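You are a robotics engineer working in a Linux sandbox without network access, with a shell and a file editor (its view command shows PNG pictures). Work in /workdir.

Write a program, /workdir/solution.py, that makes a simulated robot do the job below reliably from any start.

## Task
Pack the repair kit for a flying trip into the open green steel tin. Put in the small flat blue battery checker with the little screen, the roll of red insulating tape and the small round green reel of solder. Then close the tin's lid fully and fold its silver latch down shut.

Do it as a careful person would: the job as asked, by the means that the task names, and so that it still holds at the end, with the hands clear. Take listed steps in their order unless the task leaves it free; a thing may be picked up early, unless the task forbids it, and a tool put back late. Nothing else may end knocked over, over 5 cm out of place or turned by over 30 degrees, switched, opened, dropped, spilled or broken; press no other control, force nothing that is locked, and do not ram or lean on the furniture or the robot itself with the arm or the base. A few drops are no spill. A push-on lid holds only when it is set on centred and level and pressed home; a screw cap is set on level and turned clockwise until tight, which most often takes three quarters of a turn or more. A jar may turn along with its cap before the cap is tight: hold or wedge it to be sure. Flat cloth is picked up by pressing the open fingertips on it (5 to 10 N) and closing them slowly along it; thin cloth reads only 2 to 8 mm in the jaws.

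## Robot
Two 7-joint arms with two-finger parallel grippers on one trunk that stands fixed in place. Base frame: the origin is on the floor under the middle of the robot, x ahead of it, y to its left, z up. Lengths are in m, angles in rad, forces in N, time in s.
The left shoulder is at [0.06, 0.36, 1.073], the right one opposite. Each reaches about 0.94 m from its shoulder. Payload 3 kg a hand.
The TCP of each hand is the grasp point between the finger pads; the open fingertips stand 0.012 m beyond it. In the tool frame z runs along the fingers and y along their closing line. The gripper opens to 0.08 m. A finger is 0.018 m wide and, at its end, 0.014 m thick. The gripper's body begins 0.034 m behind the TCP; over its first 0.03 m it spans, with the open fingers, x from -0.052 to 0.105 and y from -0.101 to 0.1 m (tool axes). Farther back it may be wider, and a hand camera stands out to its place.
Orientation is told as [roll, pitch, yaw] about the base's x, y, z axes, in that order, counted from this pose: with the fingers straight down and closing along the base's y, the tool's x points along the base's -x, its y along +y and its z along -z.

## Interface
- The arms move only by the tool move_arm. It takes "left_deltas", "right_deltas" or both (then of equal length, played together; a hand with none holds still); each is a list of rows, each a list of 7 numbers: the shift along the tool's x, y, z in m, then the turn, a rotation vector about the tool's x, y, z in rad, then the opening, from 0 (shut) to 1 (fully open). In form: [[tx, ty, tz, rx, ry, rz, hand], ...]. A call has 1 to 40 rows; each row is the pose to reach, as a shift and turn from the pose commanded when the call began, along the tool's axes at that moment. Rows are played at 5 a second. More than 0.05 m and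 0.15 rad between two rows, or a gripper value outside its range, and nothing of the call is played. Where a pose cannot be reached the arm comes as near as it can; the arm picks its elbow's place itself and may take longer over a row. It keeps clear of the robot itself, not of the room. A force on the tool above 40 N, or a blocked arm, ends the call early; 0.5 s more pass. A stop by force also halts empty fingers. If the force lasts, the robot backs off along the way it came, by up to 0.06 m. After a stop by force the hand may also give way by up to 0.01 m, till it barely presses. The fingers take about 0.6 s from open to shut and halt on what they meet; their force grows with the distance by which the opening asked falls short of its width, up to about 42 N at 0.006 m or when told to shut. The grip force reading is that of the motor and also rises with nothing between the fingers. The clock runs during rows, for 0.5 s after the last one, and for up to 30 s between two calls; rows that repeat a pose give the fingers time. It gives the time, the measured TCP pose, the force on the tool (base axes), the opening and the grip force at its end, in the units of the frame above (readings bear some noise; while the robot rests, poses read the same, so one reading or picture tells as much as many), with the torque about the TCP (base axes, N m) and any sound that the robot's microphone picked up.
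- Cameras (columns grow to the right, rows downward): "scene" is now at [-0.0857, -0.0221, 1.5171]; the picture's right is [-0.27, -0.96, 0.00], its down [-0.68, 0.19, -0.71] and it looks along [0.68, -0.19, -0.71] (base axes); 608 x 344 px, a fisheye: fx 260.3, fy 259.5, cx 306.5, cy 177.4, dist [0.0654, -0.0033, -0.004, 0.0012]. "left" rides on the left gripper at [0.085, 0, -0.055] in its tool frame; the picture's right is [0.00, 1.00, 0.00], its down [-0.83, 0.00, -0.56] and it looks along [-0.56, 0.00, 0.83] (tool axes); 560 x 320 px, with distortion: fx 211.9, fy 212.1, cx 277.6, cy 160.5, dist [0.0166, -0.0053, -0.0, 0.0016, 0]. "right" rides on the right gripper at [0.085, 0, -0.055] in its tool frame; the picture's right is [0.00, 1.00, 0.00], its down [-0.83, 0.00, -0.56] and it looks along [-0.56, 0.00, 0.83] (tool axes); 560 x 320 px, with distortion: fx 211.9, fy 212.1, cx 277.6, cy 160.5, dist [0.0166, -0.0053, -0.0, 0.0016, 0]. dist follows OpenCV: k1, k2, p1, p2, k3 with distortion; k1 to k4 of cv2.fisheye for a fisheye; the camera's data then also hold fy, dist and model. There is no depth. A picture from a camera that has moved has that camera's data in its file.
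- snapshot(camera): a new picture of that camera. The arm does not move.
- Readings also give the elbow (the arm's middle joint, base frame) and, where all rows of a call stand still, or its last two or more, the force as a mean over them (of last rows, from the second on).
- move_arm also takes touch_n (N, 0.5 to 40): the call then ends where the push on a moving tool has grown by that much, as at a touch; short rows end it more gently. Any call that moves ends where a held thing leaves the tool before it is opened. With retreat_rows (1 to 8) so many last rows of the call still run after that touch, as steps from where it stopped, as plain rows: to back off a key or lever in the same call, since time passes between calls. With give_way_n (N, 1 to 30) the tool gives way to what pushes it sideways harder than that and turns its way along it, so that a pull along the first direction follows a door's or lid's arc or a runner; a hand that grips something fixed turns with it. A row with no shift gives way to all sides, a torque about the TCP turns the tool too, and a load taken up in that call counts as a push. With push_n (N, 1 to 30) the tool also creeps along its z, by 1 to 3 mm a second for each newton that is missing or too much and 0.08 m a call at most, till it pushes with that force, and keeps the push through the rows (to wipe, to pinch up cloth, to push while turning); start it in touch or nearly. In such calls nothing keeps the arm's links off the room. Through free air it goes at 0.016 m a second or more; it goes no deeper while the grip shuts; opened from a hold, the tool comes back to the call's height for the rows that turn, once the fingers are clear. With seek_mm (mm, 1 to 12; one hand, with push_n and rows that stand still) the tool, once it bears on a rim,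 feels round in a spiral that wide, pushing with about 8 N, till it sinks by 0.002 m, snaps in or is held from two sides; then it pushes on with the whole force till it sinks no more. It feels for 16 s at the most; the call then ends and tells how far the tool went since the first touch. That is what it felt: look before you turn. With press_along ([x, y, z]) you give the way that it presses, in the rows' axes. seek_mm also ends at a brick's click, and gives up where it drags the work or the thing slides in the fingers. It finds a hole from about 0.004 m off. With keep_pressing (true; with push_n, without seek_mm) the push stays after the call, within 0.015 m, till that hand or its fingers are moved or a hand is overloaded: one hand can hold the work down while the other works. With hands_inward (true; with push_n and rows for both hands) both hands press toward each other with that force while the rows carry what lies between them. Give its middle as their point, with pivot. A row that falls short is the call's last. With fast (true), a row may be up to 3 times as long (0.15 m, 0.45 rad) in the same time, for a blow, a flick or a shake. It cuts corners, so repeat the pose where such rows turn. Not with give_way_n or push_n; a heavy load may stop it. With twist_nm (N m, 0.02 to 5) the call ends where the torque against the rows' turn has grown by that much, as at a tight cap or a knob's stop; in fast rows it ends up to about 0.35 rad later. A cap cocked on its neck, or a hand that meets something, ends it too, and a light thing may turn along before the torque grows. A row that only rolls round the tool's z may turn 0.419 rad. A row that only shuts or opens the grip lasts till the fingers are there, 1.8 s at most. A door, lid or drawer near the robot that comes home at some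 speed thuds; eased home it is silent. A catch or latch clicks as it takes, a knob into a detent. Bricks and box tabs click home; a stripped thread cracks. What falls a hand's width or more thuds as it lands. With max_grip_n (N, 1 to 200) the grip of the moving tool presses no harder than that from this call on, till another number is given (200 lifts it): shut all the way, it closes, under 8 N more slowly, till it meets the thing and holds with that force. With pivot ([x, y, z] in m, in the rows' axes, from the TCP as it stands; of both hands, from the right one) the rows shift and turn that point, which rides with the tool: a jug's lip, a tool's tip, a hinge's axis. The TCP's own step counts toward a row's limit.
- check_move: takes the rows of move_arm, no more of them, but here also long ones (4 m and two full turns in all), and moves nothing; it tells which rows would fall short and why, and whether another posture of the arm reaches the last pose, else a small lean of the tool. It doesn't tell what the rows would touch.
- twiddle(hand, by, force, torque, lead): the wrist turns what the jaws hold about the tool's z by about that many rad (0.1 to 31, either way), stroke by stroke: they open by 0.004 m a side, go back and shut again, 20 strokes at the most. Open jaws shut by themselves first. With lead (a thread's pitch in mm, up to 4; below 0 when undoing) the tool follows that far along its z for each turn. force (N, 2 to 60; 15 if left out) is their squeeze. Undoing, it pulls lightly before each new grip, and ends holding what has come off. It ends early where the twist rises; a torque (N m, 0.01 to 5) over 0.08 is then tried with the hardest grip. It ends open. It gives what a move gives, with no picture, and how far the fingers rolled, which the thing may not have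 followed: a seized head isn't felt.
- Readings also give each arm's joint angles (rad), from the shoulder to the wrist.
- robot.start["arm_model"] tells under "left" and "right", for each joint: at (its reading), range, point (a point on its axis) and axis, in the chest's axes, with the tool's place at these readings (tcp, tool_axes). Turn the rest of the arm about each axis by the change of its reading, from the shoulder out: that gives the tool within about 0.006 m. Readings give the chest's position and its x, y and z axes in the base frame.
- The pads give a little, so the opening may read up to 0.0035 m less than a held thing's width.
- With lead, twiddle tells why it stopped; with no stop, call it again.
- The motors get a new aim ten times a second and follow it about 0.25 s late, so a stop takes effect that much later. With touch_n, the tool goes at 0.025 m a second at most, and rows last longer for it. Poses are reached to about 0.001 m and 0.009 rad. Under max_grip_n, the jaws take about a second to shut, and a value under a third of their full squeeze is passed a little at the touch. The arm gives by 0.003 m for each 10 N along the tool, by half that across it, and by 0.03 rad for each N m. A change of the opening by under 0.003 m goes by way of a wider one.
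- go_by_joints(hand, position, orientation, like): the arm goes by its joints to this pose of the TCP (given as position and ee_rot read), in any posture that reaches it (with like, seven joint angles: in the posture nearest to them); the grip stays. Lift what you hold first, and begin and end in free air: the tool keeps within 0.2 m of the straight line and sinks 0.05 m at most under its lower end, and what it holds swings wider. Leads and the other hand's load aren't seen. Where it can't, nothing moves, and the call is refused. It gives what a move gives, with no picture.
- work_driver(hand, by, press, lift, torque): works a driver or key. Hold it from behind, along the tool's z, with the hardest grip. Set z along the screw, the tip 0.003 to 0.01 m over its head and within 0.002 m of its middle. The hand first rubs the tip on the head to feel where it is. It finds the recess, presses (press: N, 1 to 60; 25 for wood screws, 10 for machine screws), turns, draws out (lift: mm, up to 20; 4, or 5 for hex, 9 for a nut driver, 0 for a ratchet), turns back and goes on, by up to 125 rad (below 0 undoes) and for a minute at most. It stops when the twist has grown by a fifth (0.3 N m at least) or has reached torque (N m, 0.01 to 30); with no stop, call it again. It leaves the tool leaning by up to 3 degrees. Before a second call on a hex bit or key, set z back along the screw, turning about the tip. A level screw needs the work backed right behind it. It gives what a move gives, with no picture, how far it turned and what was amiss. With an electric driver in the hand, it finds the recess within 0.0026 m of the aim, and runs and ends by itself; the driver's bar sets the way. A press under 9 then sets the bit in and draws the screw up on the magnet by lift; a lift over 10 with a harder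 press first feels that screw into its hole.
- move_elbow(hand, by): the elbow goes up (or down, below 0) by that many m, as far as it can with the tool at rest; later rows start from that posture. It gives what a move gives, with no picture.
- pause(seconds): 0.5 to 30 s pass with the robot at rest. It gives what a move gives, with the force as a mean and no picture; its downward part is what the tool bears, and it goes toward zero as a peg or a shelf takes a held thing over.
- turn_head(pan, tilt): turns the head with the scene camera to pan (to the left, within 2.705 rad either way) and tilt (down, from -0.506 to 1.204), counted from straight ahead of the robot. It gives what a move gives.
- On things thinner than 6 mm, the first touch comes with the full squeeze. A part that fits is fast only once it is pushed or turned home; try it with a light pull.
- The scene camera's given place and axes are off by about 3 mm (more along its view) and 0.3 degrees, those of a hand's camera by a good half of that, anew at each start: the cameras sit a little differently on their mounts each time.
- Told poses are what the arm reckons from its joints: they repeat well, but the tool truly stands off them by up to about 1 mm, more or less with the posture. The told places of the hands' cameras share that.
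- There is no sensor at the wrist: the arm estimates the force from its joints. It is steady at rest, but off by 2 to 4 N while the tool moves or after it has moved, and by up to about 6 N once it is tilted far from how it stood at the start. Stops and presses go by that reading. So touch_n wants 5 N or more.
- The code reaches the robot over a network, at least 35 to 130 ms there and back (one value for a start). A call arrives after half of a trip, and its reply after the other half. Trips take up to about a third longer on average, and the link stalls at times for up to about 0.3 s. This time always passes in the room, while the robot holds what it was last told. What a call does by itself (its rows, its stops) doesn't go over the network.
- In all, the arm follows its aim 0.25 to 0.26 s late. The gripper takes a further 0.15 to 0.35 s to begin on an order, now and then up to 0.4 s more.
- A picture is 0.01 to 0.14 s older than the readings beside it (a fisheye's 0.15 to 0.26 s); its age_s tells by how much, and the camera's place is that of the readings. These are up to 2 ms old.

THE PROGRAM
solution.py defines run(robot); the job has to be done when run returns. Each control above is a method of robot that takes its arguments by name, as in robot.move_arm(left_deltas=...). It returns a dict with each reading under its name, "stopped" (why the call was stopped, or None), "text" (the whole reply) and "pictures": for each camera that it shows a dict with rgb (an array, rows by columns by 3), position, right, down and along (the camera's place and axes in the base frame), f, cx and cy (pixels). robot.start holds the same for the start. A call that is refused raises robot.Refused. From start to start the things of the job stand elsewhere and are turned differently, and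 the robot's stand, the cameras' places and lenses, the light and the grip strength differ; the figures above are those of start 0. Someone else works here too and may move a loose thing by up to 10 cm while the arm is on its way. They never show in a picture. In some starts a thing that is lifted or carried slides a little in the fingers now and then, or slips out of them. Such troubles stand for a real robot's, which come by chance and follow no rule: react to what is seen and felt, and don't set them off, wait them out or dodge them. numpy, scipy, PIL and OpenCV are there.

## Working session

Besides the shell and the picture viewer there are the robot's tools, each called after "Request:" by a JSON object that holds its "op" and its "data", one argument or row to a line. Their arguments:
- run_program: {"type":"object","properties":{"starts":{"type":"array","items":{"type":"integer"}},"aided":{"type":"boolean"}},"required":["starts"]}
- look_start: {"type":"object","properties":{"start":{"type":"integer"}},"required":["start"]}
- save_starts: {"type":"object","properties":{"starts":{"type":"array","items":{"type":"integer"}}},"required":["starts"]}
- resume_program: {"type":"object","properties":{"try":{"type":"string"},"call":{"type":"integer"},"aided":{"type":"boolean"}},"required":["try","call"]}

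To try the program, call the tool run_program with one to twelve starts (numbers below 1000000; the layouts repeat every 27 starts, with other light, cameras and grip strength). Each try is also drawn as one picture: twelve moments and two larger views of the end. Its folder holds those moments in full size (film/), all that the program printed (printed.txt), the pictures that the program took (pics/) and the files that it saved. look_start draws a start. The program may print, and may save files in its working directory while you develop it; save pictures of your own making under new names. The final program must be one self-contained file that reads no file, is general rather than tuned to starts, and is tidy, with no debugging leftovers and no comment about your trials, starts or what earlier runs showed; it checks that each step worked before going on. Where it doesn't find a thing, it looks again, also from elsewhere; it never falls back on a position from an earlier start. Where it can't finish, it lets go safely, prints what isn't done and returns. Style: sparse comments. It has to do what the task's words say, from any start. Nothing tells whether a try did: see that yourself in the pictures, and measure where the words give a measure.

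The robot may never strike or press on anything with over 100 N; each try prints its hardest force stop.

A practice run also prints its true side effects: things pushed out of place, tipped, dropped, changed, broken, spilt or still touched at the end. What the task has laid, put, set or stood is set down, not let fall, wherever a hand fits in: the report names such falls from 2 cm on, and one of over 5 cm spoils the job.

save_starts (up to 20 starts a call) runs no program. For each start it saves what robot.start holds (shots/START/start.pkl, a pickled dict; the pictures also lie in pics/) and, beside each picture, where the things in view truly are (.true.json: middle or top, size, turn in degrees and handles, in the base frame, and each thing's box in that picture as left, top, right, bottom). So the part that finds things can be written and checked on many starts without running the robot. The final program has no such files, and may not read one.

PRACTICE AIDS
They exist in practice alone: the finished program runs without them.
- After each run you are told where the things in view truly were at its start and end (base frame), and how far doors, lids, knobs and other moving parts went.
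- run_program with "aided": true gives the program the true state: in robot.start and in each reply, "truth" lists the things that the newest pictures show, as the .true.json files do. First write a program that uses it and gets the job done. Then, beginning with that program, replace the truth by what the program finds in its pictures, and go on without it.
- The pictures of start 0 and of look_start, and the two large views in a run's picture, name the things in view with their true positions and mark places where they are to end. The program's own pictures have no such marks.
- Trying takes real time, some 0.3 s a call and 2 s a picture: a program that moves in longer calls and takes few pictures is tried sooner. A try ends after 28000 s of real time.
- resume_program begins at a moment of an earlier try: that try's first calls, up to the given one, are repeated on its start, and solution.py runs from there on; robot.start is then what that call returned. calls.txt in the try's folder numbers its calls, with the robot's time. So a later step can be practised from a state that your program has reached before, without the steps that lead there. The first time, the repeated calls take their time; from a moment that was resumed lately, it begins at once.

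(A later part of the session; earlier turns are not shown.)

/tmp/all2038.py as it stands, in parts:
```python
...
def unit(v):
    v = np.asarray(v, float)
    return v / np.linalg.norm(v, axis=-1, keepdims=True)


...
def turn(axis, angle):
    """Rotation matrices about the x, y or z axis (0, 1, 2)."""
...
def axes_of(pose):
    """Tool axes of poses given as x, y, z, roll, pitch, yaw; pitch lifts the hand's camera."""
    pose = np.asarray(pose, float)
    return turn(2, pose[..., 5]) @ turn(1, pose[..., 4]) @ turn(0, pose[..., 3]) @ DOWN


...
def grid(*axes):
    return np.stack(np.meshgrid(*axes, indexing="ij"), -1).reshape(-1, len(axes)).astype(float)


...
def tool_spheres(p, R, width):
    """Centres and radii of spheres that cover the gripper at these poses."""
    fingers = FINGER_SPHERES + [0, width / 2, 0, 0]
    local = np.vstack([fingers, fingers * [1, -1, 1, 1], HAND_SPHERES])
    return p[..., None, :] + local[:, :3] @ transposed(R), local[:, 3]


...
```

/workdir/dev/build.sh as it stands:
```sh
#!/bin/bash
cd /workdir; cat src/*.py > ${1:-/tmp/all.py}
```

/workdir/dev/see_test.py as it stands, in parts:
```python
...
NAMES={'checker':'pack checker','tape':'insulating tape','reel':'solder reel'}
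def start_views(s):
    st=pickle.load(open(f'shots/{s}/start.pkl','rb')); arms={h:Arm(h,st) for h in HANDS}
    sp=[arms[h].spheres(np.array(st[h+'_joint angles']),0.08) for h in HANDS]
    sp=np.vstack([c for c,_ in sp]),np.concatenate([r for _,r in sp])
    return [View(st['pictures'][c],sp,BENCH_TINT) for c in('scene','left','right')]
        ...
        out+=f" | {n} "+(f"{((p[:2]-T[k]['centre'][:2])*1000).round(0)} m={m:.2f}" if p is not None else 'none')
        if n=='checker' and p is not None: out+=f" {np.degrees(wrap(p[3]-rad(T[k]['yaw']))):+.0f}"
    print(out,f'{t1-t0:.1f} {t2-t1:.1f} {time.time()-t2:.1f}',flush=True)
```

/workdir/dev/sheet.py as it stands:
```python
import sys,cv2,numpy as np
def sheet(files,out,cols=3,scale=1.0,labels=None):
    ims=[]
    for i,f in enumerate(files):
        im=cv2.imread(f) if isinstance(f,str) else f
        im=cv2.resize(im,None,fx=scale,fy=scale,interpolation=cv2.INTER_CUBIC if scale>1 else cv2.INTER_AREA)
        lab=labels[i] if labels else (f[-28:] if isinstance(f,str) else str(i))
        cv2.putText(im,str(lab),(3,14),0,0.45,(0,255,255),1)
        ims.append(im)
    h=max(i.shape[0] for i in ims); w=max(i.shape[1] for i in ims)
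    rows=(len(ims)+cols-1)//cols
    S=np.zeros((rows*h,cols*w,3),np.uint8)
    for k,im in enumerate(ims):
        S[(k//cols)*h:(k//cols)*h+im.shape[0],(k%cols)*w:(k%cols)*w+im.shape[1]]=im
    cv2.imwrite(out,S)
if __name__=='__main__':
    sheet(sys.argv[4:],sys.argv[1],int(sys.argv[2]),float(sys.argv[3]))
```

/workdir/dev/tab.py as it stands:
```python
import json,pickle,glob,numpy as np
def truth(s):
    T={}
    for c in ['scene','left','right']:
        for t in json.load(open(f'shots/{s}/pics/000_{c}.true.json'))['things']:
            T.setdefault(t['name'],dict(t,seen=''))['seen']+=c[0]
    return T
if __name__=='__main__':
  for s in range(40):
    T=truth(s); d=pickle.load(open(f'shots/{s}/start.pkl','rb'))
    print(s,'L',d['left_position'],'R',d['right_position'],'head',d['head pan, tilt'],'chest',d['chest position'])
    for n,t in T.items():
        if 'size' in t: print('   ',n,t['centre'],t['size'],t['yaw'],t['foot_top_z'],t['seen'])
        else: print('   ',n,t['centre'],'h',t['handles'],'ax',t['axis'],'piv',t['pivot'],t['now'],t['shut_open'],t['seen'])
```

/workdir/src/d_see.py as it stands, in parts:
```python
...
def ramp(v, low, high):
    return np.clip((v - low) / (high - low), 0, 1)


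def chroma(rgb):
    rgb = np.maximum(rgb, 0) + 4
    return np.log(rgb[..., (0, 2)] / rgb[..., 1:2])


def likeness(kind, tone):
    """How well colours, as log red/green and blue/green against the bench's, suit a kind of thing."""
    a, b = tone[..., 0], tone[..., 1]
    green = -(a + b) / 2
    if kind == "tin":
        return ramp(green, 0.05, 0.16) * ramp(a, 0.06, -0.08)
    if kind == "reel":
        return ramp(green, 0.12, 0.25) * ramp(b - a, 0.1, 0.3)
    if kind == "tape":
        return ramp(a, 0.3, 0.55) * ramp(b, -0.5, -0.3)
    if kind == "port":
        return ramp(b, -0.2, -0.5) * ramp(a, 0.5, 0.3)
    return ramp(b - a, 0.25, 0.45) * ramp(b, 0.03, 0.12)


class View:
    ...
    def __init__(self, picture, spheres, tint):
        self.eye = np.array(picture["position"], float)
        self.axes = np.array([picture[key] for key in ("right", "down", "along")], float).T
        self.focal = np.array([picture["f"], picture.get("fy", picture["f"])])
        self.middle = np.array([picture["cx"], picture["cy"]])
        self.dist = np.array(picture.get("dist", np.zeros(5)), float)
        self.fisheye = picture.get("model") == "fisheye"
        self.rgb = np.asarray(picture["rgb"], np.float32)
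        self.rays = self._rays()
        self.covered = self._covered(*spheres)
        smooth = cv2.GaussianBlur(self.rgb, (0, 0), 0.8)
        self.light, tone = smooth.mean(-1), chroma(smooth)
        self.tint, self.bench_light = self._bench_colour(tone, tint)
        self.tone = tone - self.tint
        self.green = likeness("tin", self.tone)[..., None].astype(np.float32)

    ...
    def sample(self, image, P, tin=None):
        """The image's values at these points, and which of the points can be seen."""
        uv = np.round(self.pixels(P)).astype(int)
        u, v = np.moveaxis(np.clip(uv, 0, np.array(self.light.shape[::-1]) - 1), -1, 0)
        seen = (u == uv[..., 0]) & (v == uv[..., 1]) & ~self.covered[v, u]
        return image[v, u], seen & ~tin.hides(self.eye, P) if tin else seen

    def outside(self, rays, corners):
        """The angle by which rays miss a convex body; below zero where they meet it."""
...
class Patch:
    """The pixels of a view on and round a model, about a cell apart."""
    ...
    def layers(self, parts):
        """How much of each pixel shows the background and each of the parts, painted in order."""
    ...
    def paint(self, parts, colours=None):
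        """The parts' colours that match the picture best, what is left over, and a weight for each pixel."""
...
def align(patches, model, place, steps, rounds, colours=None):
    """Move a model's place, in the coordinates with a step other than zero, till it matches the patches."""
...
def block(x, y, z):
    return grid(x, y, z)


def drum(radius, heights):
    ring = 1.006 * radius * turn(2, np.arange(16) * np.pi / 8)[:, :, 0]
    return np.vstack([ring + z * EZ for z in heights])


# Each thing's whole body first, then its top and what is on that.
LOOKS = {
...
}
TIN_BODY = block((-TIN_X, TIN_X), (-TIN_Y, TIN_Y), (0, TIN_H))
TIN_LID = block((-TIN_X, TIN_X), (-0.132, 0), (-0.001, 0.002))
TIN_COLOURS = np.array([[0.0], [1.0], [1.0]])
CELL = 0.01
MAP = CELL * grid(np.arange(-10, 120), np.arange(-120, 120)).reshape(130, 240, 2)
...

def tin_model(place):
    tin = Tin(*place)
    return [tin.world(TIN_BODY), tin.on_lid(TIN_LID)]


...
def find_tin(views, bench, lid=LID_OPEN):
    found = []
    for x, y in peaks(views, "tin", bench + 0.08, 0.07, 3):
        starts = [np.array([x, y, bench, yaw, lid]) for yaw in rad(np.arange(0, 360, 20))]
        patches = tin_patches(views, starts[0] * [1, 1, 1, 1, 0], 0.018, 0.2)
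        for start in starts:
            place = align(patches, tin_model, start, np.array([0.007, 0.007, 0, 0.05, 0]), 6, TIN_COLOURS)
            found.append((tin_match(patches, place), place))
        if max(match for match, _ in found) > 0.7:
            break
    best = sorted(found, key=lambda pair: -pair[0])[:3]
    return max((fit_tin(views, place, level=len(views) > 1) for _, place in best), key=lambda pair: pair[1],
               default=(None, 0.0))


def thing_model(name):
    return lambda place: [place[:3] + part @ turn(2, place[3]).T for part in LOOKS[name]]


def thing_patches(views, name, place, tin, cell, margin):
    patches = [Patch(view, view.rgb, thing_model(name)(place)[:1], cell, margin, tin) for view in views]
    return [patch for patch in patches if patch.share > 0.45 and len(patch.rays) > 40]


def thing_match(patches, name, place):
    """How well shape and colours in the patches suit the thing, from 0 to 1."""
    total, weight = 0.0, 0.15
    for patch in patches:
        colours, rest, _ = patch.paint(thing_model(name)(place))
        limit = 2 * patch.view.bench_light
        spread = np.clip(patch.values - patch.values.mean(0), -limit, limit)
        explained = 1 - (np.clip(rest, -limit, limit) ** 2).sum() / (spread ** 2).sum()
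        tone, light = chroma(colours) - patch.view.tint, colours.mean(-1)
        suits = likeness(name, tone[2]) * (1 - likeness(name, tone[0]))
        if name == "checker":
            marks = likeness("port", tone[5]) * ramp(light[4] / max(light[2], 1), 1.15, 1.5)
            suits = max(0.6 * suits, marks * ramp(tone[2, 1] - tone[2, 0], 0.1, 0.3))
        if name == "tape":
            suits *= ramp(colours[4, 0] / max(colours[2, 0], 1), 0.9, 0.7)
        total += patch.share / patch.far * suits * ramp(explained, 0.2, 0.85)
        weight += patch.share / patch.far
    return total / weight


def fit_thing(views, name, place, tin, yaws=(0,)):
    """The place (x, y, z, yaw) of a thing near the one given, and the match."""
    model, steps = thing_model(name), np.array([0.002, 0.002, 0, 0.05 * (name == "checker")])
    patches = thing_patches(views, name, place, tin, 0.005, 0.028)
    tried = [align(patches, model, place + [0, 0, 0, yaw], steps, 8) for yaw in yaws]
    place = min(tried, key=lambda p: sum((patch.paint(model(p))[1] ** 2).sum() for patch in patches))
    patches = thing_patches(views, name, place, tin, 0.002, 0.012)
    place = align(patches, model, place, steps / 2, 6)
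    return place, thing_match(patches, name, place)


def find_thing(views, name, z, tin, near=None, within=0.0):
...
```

```bash
cd /workdir; sed -i 's|self.middle = np.array(\[picture\["cx"\], picture\["cy"\]\])|self.middle = np.array([picture["cx"], picture["cy"]]) - 0.5|' src/d_see.py; cat > /tmp/dbg.py <<'E'
import sys; sys.path.insert(0,'dev')
from see_test import *
res={n:[] for n in NAMES}
for s in range(40):
    T=truth(s); views=start_views(s)
    t=T['steel battery tin']; tin=Tin(*(np.array([*t['centre'][:2],0.9])+turn(2,rad(t['yaw']))@[0,0.003,0]),rad(t['yaw']))
    for n,k in NAMES.items():
        for v in views:
            p0=np.array([*T[k]['centre'][:2],0.9,rad(T[k]['yaw'])])
            ps=thing_patches([v],n,p0,tin,0.002,0.012)
            if not ps: continue
            p=align(ps,thing_model(n),p0,np.array([.001,.001,0,.025*(n=='checker')]),8)
            c,rest,_=ps[0].paint(thing_model(n)(p)); limit=2*v.bench_light
            ex=1-(np.clip(rest,-limit,limit)**2).sum()/(np.clip(ps[0].values-ps[0].values.mean(0),-limit,limit)**2).sum()
            res[n].append(np.r_[v.fisheye,(p-p0)[:2]*1000,ex,(chroma(c)-v.tint).ravel(),c.mean(-1)/v.bench_light])
np.set_printoptions(linewidth=200,suppress=True,precision=2)
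for n in res:
    R=np.array(res[n])
    for f in (0,1):
        print(n,'fisheye',f,(R[:,0]==f).sum()); print(np.percentile(R[R[:,0]==f,1:],[2,15,50,85,98],axis=0))
E
OMP_NUM_THREADS=1 python3 /tmp/dbg.py
```

```text
checker fisheye 0 73
[[-2.53 -3.91  0.74 -0.1  -0.08 -0.72  0.29 -0.67  0.26 -0.3   0.08 -0.24 -0.04 -0.18 -1.21  0.67  0.14  1.01  1.8   2.75  1.86]
 [-0.71 -0.95  0.81 -0.06 -0.07 -0.63  0.34 -0.52  0.28 -0.27  0.15 -0.23 -0.02  0.03 -0.91  0.79  0.35  1.17  2.26  3.1   2.08]
 [ 1.32  1.13  0.88 -0.    0.01 -0.52  0.4  -0.42  0.35 -0.23  0.18 -0.22 -0.    0.05 -0.67  0.9   0.57  1.34  2.54  3.47  2.41]
 [ 3.94  4.    0.95  0.05  0.06 -0.42  0.45 -0.35  0.44 -0.19  0.21 -0.2   0.05  0.09 -0.54  1.04  0.73  1.53  2.84  3.72  2.72]
 [ 5.42  8.07  0.97  0.07  0.08 -0.34  0.52 -0.32  0.56 -0.15  0.23 -0.16  0.13  0.11 -0.33  1.24  0.88  1.79  3.07  4.53  3.02]]
checker fisheye 1 40
[[-11.98  -7.94   0.76  -0.04  -0.04  -0.81   0.32  -0.49   0.26  -0.27   0.06  -0.25  -0.01  -0.03  -0.6    0.45   0.16   0.64   1.26   1.72   1.16]
 [ -4.13  -3.73   0.86  -0.01  -0.02  -0.63   0.39  -0.41   0.29  -0.22   0.11  -0.21  -0.     0.03  -0.57   0.59   0.21   0.79   1.67   2.2    1.49]
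 [  2.     2.51   0.9    0.01   0.01  -0.55   0.42  -0.36   0.33  -0.2    0.17  -0.2    0.01   0.05  -0.5    0.76   0.4    1.07   2.15   2.86   2.08]
 [  7.65   5.54   0.93   0.04   0.03  -0.48   0.45  -0.33   0.37  -0.12   0.2   -0.18   0.03   0.08  -0.42   0.87   0.56   1.21   2.48   3.31   2.42]
 [ 14.04   8.52   0.94   0.06   0.05  -0.32   0.5   -0.29   0.39  -0.11   0.23  -0.17   0.06   0.11  -0.32   0.91   0.74   1.3    3.14   3.55   2.91]]
tape fisheye 0 78
[[-5.36 -4.56  0.8  -0.14 -0.04  1.3  -0.4   0.89 -0.05  0.04 -0.13 -0.16 -0.84  0.59  0.18  1.12  2.31 -0.04]
 [-2.48 -1.71  0.84 -0.06 -0.02  1.59 -0.2   1.04 -0.03  0.09 -0.11 -0.03 -0.61  0.65  0.33  1.31  2.67  0.06]
 [-0.54  0.78  0.91  0.01 -0.    1.95 -0.08  1.1   0.    0.14 -0.09  0.06 -0.42  0.74  0.55  1.49  3.03  0.25]
 [ 1.91  3.03  0.94  0.05  0.01  2.34  0.09  1.2   0.05  0.18 -0.07  0.15 -0.24  0.84  0.82  1.66  3.35  0.41]
 [ 3.94  6.44  0.96  0.13  0.03  2.66  0.17  1.31  0.12  0.25 -0.05  0.27  0.07  0.9   1.06  1.88  3.81  0.68]]
tape fisheye 1 40
[[-12.55  -8.     0.69  -0.05  -0.03   1.53  -0.29   0.5   -0.09   0.21  -0.15   0.04  -1.13   0.34   0.2    0.66   1.19  -0.03]
 [ -8.88  -5.6    0.83   0.01  -0.02   1.86  -0.16   0.89  -0.06   0.22  -0.07   0.1   -0.78   0.49   0.28   0.83   1.76   0.08]
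 [  0.5    0.38   0.89   0.04   0.     2.18  -0.05   0.98  -0.03   0.26  -0.05   0.19  -0.44   0.62   0.42   1.1    2.54   0.3 ]
 [  5.01   4.85   0.92   0.08   0.01   2.51   0.12   1.15  -0.01   0.32  -0.01   0.4   -0.28   0.76   0.58   1.34   3.07   0.57]
 [ 10.81   7.65   0.95   0.19   0.03   2.78   0.19   1.22   0.02   0.49   0.03   0.64   0.1    0.79   0.98   1.47   3.21   0.89]]
reel fisheye 0 75
[[-5.52 -5.79  0.46 -0.04 -0.06 -0.49 -0.11 -0.79 -0.19  0.54  0.79  1.18]
 [-3.65 -2.34  0.56 -0.01 -0.04 -0.44 -0.09 -0.68 -0.17  0.63  0.9   1.35]
 [-1.21  0.08  0.69  0.02 -0.02 -0.35 -0.05 -0.65 -0.16  0.74  1.13  1.59]
 [ 0.77  2.02  0.85  0.05 -0.   -0.26 -0.01 -0.61 -0.15  0.82  1.37  1.76]
 [ 3.44  5.44  0.92  0.09  0.01 -0.24  0.02 -0.57 -0.13  1.03  1.54  2.04]]
reel fisheye 1 40
[[-13.37  -8.27   0.25  -0.01  -0.08  -0.34  -0.04  -0.72  -0.19   0.32   0.65   0.71]
 [ -7.94  -5.54   0.33   0.03  -0.05  -0.29  -0.02  -0.65  -0.18   0.42   0.81   0.88]
 [  0.59  -0.24   0.45   0.05  -0.03  -0.26   0.    -0.61  -0.17   0.58   1.12   1.23]
 [  5.93   3.87   0.5    0.08  -0.01  -0.22   0.03  -0.57  -0.16   0.67   1.49   1.43]
 [ 11.94   7.89   0.61   0.18   0.02  -0.19   0.04  -0.55  -0.12   0.76   1.72   1.56]]
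```

```bash
cd /workdir; python3 - <<'E'
p='src/d_see.py'; s=open(p).read()
a=s.index("# Each thing's whole body first"); b=s.index("TIN_BODY =")
s=s[:a]+'''# Each thing's whole body first, then its top and what is on that, with their usual colours.
LOOKS = {
    "checker": [(block((-0.031, 0.031), (-0.044, 0.044), (0, 0.019)), (20, 30, 45)),
                (block((-0.031, 0.031), (-0.044, 0.044), [0.019]), (50, 75, 100)),
                (block((-0.026, 0.026), (-0.039, -0.031), [0.019]), (115, 130, 145)),
                (block((-0.024, 0.024), (-0.024, 0.002), [0.02]), (160, 180, 160)),
                (block((-0.0105, 0.0105), (0.021, 0.035), (0.02, 0.026)), (170, 135, 55))],
    "tape": [(drum(0.031, (0, 0.019)), (70, 10, 10)), (drum(0.031, [0.019]), (150, 40, 35)),
             (drum(0.021, [0.019]), (170, 125, 100)), (drum(0.016, [0.019]), (18, 14, 10))],
    "reel": [(drum(0.024, (0, 0.022)), (45, 60, 50)), (drum(0.024, [0.022]), (50, 105, 75))],
}
BENCH_RGB = (46, 40, 35)
'''+s[b:]
a=s.index("CELL = 0.01"); b=s.index("def tin_model")
s=s[:a]+'''CELL = 0.004
MAP = CELL * grid(np.arange(-25, 290), np.arange(-290, 290)).reshape(315, 580, 2)
IN_REACH = (np.hypot(MAP[..., 0] - 0.06, np.abs(MAP[..., 1]) - 0.36) < 0.95) & (np.hypot(*MAP.T).T > 0.3)


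def plane(z):
    return np.dstack([MAP, np.full(MAP.shape[:2], z)])


def peaks(score, least, apart, count):
    """The map's cells with the highest scores."""
    top = (score == ndimage.maximum_filter(score, int(2 * apart / CELL) + 1)) & (score > least) & IN_REACH
    return [tuple(cell) for cell in np.argwhere(top)[np.argsort(-score[top])[:count]]]


'''+s[b:]
s=s.replace('''    found = []
    for x, y in peaks(views, "tin", bench + 0.08, 0.07, 3):
        starts = [np.array([x, y, bench, yaw, lid]) for yaw in rad(np.arange(0, 360, 20))]
''','''    green, seen = np.array([view.sample(view.green[..., 0], plane(bench + 0.08)) for view in views]).swapaxes(0, 1)
    score = ndimage.gaussian_filter((green * seen).sum(0) / np.maximum(seen.sum(0), 1), 0.04 / CELL)
    found = []
    for cell in peaks(score, 0.2, 0.07, 3):
        starts = [np.array([*MAP[cell], bench, yaw, lid]) for yaw in rad(np.arange(0, 360, 20))]
''')
a=s.index("def thing_model")
s=s[:a]+'''def thing_model(name):
    return lambda place: [place[:3] + part @ turn(2, place[3]).T for part, _ in LOOKS[name]]


def template(name, yaw):
    """The thing on the bench as seen from above, at the map's scale."""
    half = int((np.abs(LOOKS[name][0][0] @ turn(2, yaw).T).max() + 0.008) / CELL)
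    image = np.full((8 * half + 4, 8 * half + 4, 3), BENCH_RGB, np.float32)
    for part, colour in LOOKS[name]:
        corners = (part @ turn(2, yaw).T)[:, 1::-1] * 4 / CELL + 4 * half + 1.5
        cv2.fillConvexPoly(image, cv2.convexHull(np.round(corners).astype(np.int32)), colour)
    return cv2.GaussianBlur(cv2.resize(image, None, fx=0.25, fy=0.25, interpolation=cv2.INTER_AREA), (0, 0), 0.6)


def contrasts(image):
    """Colours with their differences stressed over their brightness."""
    return (image - 0.6 * image.mean(-1, keepdims=True)).astype(np.float32)


def spot(view, name, z, tin, region):
    """Places in a region of the map where the view looks most like the thing."""
    image, seen = view.sample(cv2.GaussianBlur(view.rgb, (0, 0), 0.6), plane(z + 0.02), tin)
    image = contrasts(np.where(seen[..., None], image, np.array(BENCH_RGB) * view.bench_light / 45))
    yaws = rad(np.arange(0, 360, 20)) if name == "checker" else [0.0]
    scores = []
    for yaw in yaws:
        pattern = contrasts(template(name, yaw))
        padded = cv2.copyMakeBorder(image, *[len(pattern) // 2] * 4, cv2.BORDER_REPLICATE)
        scores.append(cv2.matchTemplate(padded, pattern, cv2.TM_CCOEFF_NORMED))
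    tone, _ = view.sample(view.tone, plane(z + 0.02))
    coloured = ndimage.uniform_filter(likeness(name, tone) * seen, 13) > 0.08
    best, score = np.argmax(scores, 0), np.max(scores, 0) * coloured * region
    return [(score[cell], np.array([*MAP[cell], z, yaws[best[cell]]])) for cell in peaks(score, 0.3, 0.025, 3)]


def thing_match(patch, name, place):
    """How well shape and colours in the patch suit the thing, from 0 to 1."""
    colours, rest, _ = patch.paint(thing_model(name)(place))
    spread = contrasts(patch.values - patch.values.mean(0))
    limit = patch.view.bench_light
    explained = 1 - (np.clip(contrasts(rest), -limit, limit) ** 2).sum() / (np.clip(spread, -limit, limit) ** 2).sum()
    tone, light = chroma(colours) - patch.view.tint, colours.mean(-1)
    suits = likeness(name, tone[2]) * (1 - likeness(name, tone[0]))
    if name == "checker":
        suits *= 0.6 + 0.4 * likeness("port", tone[5]) * ramp(light[4] / max(light[2], 1), 1.15, 1.5)
    if name == "tape":
        suits *= ramp(colours[4, 0] / max(colours[2, 0], 1), 0.9, 0.7)
    return suits * ramp(explained, 0.25, 0.8)


def fit_thing(views, name, start, tin):
    """The place (x, y, z, yaw) of a thing near the one given, and the match; near views count most."""
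    model, steps = thing_model(name), np.array([0.002, 0.002, 0, 0.05 * (name == "checker")])
    fits = [(start, 0.0, 0.1)]
    for view in views:
        place = start
        for cell, margin in ((0.005, 0.022), (0.002, 0.011)):
            patch = Patch(view, view.rgb, model(place)[:1], cell, margin, tin)
            if patch.share < 0.5 or len(patch.rays) < 40:
                break
            place = align([patch], model, place, steps * cell / 0.004, 6)
        else:
            fits.append((place, thing_match(patch, name, place), (patch.share / patch.far) ** 2))
    places, matches, weights = map(np.array, zip(*fits))
    return np.average(places, 0, weights * matches ** 2 + 1e-9), np.average(matches, 0, weights)


def find_thing(views, name, z, tin, region=IN_REACH):
    """The best place for a thing that rests at height z, and its match."""
    spots = sorted((pair for view in views for pair in spot(view, name, z, tin, region)), key=lambda pair: -pair[0])
    fits = [(None, 0.0)]
    for i, (_, place) in enumerate(spots):
        if all(np.linalg.norm(place[:2] - other[:2]) > 0.02 for _, other in spots[:i]):
            fits.append(fit_thing(views, name, place, tin))
    return max(fits, key=lambda pair: pair[1])
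'''
s=s.replace("return ramp(a, 0.3, 0.55) * ramp(b, -0.5, -0.3)","return ramp(a, 0.4, 0.7) * ramp(b, -0.5, -0.3)")
open(p,'w').write(s)
p='dev/see_test.py'; s=open(p).read()
s=s.replace("        if n=='checker' and p","        out+=' (%.2f)'%find_thing(views,n,place[2],tin,np.linalg.norm(MAP-T[k]['centre'][:2],axis=-1)>0.07)[1]\n        if n=='checker' and p")
open(p,'w').write(s)
E
export OMP_NUM_THREADS=1; python3 dev/see_test.py $(seq 0 19) > /tmp/o1 2>&1 & OMP_NUM_THREADS=1 python3 dev/see_test.py $(seq 20 39) > /tmp/o2 2>&1; wait; cat /tmp/o1 /tmp/o2
```

```text
 0 tin [ 0.9 -2.3 -0.8] +0.4 m=0.94 | checker [ 4. -1.] m=0.90 (0.20) -1 | tape [ 2. -4.] m=0.98 (0.22) | reel [ 0. -4.] m=0.67 (0.33) 0.2 0.5 7.2
 1 tin [-2.6  0.6  1.9] +0.5 m=0.94 | checker [-4.  1.] m=0.96 (0.33) +0 | tape [-4.  1.] m=0.98 (0.05) | reel [-5.  1.] m=0.92 (0.38) 0.1 0.5 6.6
 2 tin [-0.8 -0.3  1.1] -1.1 m=0.92 | checker [0. 0.] m=0.98 (0.17) +1 | tape [1. 0.] m=0.98 (0.26) | reel [-0. -1.] m=0.89 (0.13) 0.1 0.4 7.2
 3 tin [-2.2  0.1  1.4] -0.3 m=0.90 | checker [2. 1.] m=0.94 (0.06) -0 | tape [-0.  0.] m=0.98 (0.29) | reel [-2.  0.] m=0.86 (0.21) 0.1 0.4 6.7
 4 tin [-1.1 -1.8  0.1] -0.4 m=0.94 | checker [ 0. -1.] m=0.95 (0.15) +0 | tape [-2. -2.] m=0.98 (0.24) | reel [-2. -3.] m=0.78 (0.31) 0.1 0.4 6.4
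 5 tin [ 0.9 -1.5 -1.6] -0.4 m=0.91 | checker [0. 1.] m=0.98 (0.00) +0 | tape [-1. -2.] m=0.97 (0.22) | reel [-2. -3.] m=0.74 (0.18) 0.1 0.4 5.8
 6 tin [-0.3  1.  -0.1] -0.1 m=0.94 | checker [-0.  1.] m=0.95 (0.17) +0 | tape [-1.  2.] m=0.98 (0.26) | reel [-1. -0.] m=0.80 (0.46) 0.1 0.4 6.0
 7 tin [-3.3 -0.7  1.3] -0.1 m=0.91 | checker [-1.  0.] m=0.95 (0.08) +0 | tape [-2.  2.] m=0.98 (0.21) | reel [-2.  2.] m=0.91 (0.41) 0.1 0.4 6.0
 8 tin [-2.7  2.1  3.3] -0.2 m=0.94 | checker [1. 1.] m=0.97 (0.09) +1 | tape [-5.  5.] m=0.97 (0.32) | reel [-5.  2.] m=0.80 (0.35) 0.1 0.4 6.0
 9 tin [-1.8  2.2 -0.9] -0.5 m=0.92 | checker [1. 2.] m=0.96 (0.16) +0 | tape [-3.  2.] m=0.96 (0.15) | reel [-3. -0.] m=0.85 (0.17) 0.1 0.4 6.5
10 tin [ 5.4 -0.1 -1.9] -0.6 m=0.92 | checker [4. 1.] m=0.81 (0.18) +1 | tape [ 6. -0.] m=0.98 (0.24) | reel [ 2. -3.] m=0.82 (0.37) 0.1 0.4 6.6
11 tin [1.5 1.  0.7] -0.3 m=0.93 | checker [2. 1.] m=0.98 (0.11) +0 | tape [1. 3.] m=0.98 (0.17) | reel [-0.  2.] m=0.79 (0.28) 0.1 0.4 6.0
12 tin [-2.1 -1.4  4.7] +0.3 m=0.93 | checker [ 2. -0.] m=0.98 (0.15) +0 | tape [-5.  6.] m=0.94 (0.11) | reel [-5.  5.] m=0.74 (0.37) 0.1 0.4 6.1
13 tin [ 2.9 -2.6 -2.4] +1.1 m=0.92 | checker [5. 1.] m=0.98 (0.18) +0 | tape [ 2. -5.] m=0.98 (0.28) | reel [ 3. -5.] m=0.88 (0.21) 0.1 0.4 5.9
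14 tin [-0.7 -0.2  1.9] +0.6 m=0.94 | checker [1. 0.] m=0.98 (0.06) +1 | tape [0. 1.] m=0.98 (0.24) | reel [-0. -0.] m=0.83 (0.34) 0.1 0.4 7.1
15 tin [-2.3 -0.5  3.1] +0.4 m=0.95 | checker [-2. -0.] m=0.97 (0.10) +0 | tape [-1.  1.] m=0.98 (0.24) | reel [-1.  1.] m=0.68 (0.43) 0.1 0.5 6.9
16 tin [-0.7 -1.3  1.7] +0.7 m=0.93 | checker [-1. -3.] m=0.96 (0.18) +1 | tape [-5.  3.] m=0.97 (0.12) | reel [-2. -0.] m=0.69 (0.37) 0.1 0.5 7.0
17 tin [ 2.   3.4 -5.3] +1.5 m=0.89 | checker [3. 7.] m=0.98 (0.21) +0 | tape [3. 2.] m=0.97 (0.24) | reel [3. 2.] m=0.78 (0.26) 0.1 0.4 6.6
18 tin [-2.4  2.2  0.4] +0.6 m=0.94 | checker [-0.  2.] m=0.98 (0.05) +1 | tape [-1.  4.] m=0.97 (0.28) | reel [-2.  2.] m=0.77 (0.40) 0.1 0.4 5.9
19 tin [-2.7  0.3  2.3] -0.5 m=0.91 | checker [ 2. -2.] m=0.97 (0.24) -0 | tape [-2. -1.] m=0.98 (0.32) | reel [-1.  0.] m=0.86 (0.27) 0.1 0.4 6.1
20 tin [-4.5 -0.2  5.5] -0.5 m=0.93 | checker [-1.  0.] m=0.96 (0.12) -0 | tape [-4.  4.] m=0.98 (0.19) | reel [-6.  4.] m=0.66 (0.27) 0.2 0.5 7.2
21 tin [ 0.3 -1.6 -0.3] -0.9 m=0.92 | checker [ 1. -0.] m=0.97 (0.00) +0 | tape [-0. -3.] m=0.97 (0.22) | reel [ 0. -6.] m=0.88 (0.29) 0.2 0.5 6.6
22 tin [0.2 0.3 0.9] -0.7 m=0.92 | checker [3. 1.] m=0.93 (0.16) +1 | tape [-1.  0.] m=0.98 (0.18) | reel [-2.  2.] m=0.71 (0.45) 0.1 0.4 7.0
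23 tin [-3.2  0.4  1.9] -0.9 m=0.94 | checker [1. 3.] m=0.97 (0.14) -0 | tape [-3.  1.] m=0.98 (0.27) | reel [-3.  1.] m=0.79 (0.37) 0.1 0.6 6.7
24 tin [-1.9 -1.4  0.9] -0.9 m=0.92 | checker [-1. -0.] m=0.97 (0.22) -0 | tape [-3. -1.] m=0.98 (0.14) | reel [-3. -0.] m=0.78 (0.39) 0.1 0.4 6.3
25 tin [-1.2 -1.2  1.7] +0.2 m=0.91 | checker [2. 0.] m=0.97 (0.25) -1 | tape [-2.  1.] m=0.98 (0.28) | reel [-5. -1.] m=0.69 (0.56) 0.1 0.4 6.1
26 tin [-0.6 -0.5  2.3] +0.5 m=0.92 | checker [-3.  1.] m=0.97 (0.05) +0 | tape [-4. -1.] m=0.97 (0.19) | reel [-3. -1.] m=0.95 (0.51) 0.1 0.4 6.0
27 tin [-1.2  0.6  0.9] +0.2 m=0.91 | checker [1. 1.] m=0.90 (0.11) -1 | tape [-2.  0.] m=0.98 (0.26) | reel [-5.  2.] m=0.64 (0.28) 0.1 0.4 6.4
28 tin [ 0.   1.6 -1.6] +0.1 m=0.93 | checker [3. 3.] m=0.95 (0.21) +0 | tape [-0.  1.] m=0.98 (0.20) | reel [-1.  1.] m=0.91 (0.35) 0.1 0.4 6.2
29 tin [ 0.8  0.8 -0.3] -1.1 m=0.93 | checker [5. 3.] m=0.98 (0.19) +0 | tape [1. 1.] m=0.98 (0.25) | reel [-0. -1.] m=0.80 (0.25) 0.1 0.4 6.3
30 tin [-1.8  1.2  2.3] +0.1 m=0.93 | checker [2. 1.] m=0.94 (0.21) -0 | tape [-0.  1.] m=0.98 (0.25) | reel [-1.  1.] m=0.86 (0.32) 0.1 0.4 6.2
31 tin [ 2.  -0.1  0.9] -0.3 m=0.93 | checker [3. 1.] m=0.98 (0.11) +0 | tape [2. 1.] m=0.98 (0.22) | reel [1. 0.] m=0.76 (0.36) 0.1 0.4 5.8
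32 tin [2.3 0.2 1.6] -0.7 m=0.94 | checker [3. 1.] m=0.98 (0.22) +0 | tape [0. 1.] m=0.97 (0.25) | reel [-1. -1.] m=0.58 (0.22) 0.1 0.4 5.9
33 tin [ 0.1 -1.4 -1.7] -0.4 m=0.92 | checker [1. 0.] m=0.96 (0.20) +0 | tape [-2. -0.] m=0.98 (0.14) | reel [-1. -2.] m=0.83 (0.19) 0.1 0.4 6.2
34 tin [-3.2 -1.3  1.2] -0.4 m=0.93 | checker [-1. -0.] m=0.98 (0.15) +0 | tape [-3.  2.] m=0.98 (0.22) | reel [-4.  1.] m=0.91 (0.33) 0.1 0.5 6.8
35 tin [ 1.   0.8 -5.7] -0.1 m=0.92 | checker [1. 4.] m=0.53 (0.19) +1 | tape [-2. -1.] m=0.98 (0.18) | reel [ 0. -2.] m=0.71 (0.27) 0.1 0.5 7.2
36 tin [-0.7  0.  -0. ] -0.1 m=0.94 | checker [1. 0.] m=0.92 (0.09) +0 | tape [-1. -1.] m=0.98 (0.22) | reel [-1. -2.] m=0.91 (0.14) 0.1 0.5 6.4
37 tin [-1.5  0.3  2.2] -0.2 m=0.93 | checker [-0.  1.] m=0.98 (0.12) +0 | tape [-2.  1.] m=0.97 (0.16) | reel [-5.  1.] m=0.78 (0.42) 0.1 0.4 6.1
38 tin [0.3 1.6 2.9] -0.4 m=0.92 | checker [3. 3.] m=0.96 (0.20) -0 | tape [-1.  3.] m=0.98 (0.18) | reel [-2.  3.] m=0.85 (0.34) 0.1 0.4 6.3
39 tin [2.6 1.  0.5] +0.2 m=0.93 | checker [ 2. -0.] m=0.98 (0.16) -0 | tape [0. 3.] m=0.96 (0.06) | reel [-4.  2.] m=0.75 (0.23) 0.1 0.4 6.2
```

```bash
cd /workdir; python3 - <<'E'
p='src/d_see.py'; s=open(p).read()
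s=s.replace("return ramp(green, 0.12, 0.25) * ramp(b - a, 0.1, 0.3)","return ramp(green, 0.15, 0.28) * ramp(b - a, 0.15, 0.35)")
s=s.replace('''    colours, rest, _ = patch.paint(thing_model(name)(place))
    spread = contrasts(patch.values - patch.values.mean(0))
    limit = patch.view.bench_light
    explained = 1 - (np.clip(contrasts(rest), -limit, limit) ** 2).sum() / (np.clip(spread, -limit, limit) ** 2).sum()
''','''    parts, limit = thing_model(name)(place), patch.view.bench_light
    colours, rest, _ = patch.paint(parts)
    # The sides glint, so they do not count.
    counts = 1 - patch.layers(parts)[:, 1:2]
    rest, spread = (np.minimum(contrasts(v) ** 2, limit ** 2) for v in (rest, patch.values - patch.values.mean(0)))
    explained = 1 - (counts * rest).sum() / (counts * spread).sum()
''')
s=s.replace("ramp(explained, 0.25, 0.8)","ramp(explained, 0.35, 0.85)")
s+='''

class Bench:
    """A map of the bench top: where it ends, where it is bare and where clutter stands."""

    def __init__(self, views, tin, things):
        self.z = tin.origin[2]
        points, votes, weight = plane(self.z), 0.0, 1e-6
        for view in views:
            a, b = view.tone[..., 0], view.tone[..., 1]
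            light = view.light / view.bench_light
            plain = (np.abs(a + b) < 0.13) & (b - a > -0.13) & (b - a < 0.33) & (light > 0.42) & (light < 2)
            values, seen = view.sample(plain, points, tin)
            for name, place in things.items():
                rays = unit(points - view.eye).reshape(-1, 3)
                seen &= view.outside(rays, thing_model(name)(place)[0]).reshape(seen.shape) > 0.025
            seen = seen * (view.eye[2] - self.z) / np.linalg.norm(points - view.eye, axis=-1) ** 4
            votes, weight = votes + values * seen, weight + seen
        known = weight > 0.05
        bare = ndimage.median_filter(known & (votes / weight > 0.5) | ~known, 3) & known
        labels, count = ndimage.label(ndimage.binary_opening(bare, iterations=7))
        near = np.linalg.norm(MAP - tin.origin[:2], axis=-1) < 0.35
        cells = np.argwhere(np.isin(labels, labels[near & (labels > 0)]))
        top = np.zeros(bare.shape, np.uint8)
        cv2.fillConvexPoly(top, cv2.convexHull(cells[:, ::-1].astype(np.int32)), 1)
        self.inside = CELL * ndimage.distance_transform_edt(top)
        nearer = np.hypot(*MAP.T).T < np.linalg.norm(tin.origin[:2])
        self.clutter = CELL * ndimage.distance_transform_edt(~(known & ~bare & ((self.inside > 0.01) | ~nearer)))
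        self.room = np.minimum(CELL * ndimage.distance_transform_edt(bare), self.inside)

    @staticmethod
    def at(values, P):
        cell = np.clip(np.round((P[..., :2] - MAP[0, 0]) / CELL).astype(int), 0, np.array(values.shape) - 1)
        return values[cell[..., 0], cell[..., 1]]

    def off_bench(self, P):
        return ramp(self.at(self.inside, P), 0.05, 0.0)

    def crowding(self, poses, width):
        """A cost for the low parts of the hand that come over clutter."""
        centres, radii = tool_spheres(poses[..., :3], axes_of(poses), width)
        over = ramp(radii - self.at(self.clutter, centres), -0.006, 0.004)
        return (over * np.interp(centres[..., 2] - radii - self.z, (0.01, 0.03, 0.08), (6, 2, 0))).max(-1)
'''
open(p,'w').write(s)
E
cat > /tmp/dbg.py <<'E'
import sys; sys.path.insert(0,'dev')
from see_test import *
from sheet import sheet
ims=[]
for s in (0,2,3,5,12,17,20,23,26):
    T=truth(s); views=start_views(s)
    t=T['steel battery tin']; tin=Tin(*(np.array([*t['centre'][:2],0.9])+turn(2,rad(t['yaw']))@[0,0.003,0]),rad(t['yaw']))
    things={n:np.array([*T[k]['centre'][:2],0.9,rad(T[k]['yaw'])]) for n,k in NAMES.items()}
    t0=time.time(); B=Bench(views,tin,things); print(time.time()-t0)
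    im=views[1].sample(views[1].rgb,plane(.9))[0][...,::-1].copy()
    im[B.clutter==0]=im[B.clutter==0]*.5+(0,0,120); im[B.room>0.055]+=(0,50,0); im[(B.inside>0)&(B.inside<.005)]=255
    ims.append(np.clip(im,0,255).astype(np.uint8)[::-1,::-1].copy())
sheet(ims,'/tmp/s1.png',3,1.1)
E
OMP_NUM_THREADS=1 python3 /tmp/dbg.py
```

```text
0.41876792907714844
0.3499183654785156
0.38458919525146484
0.4092569351196289
0.38649415969848633
0.38266944885253906
0.3782799243927002
0.4069840908050537
0.3826329708099365
```

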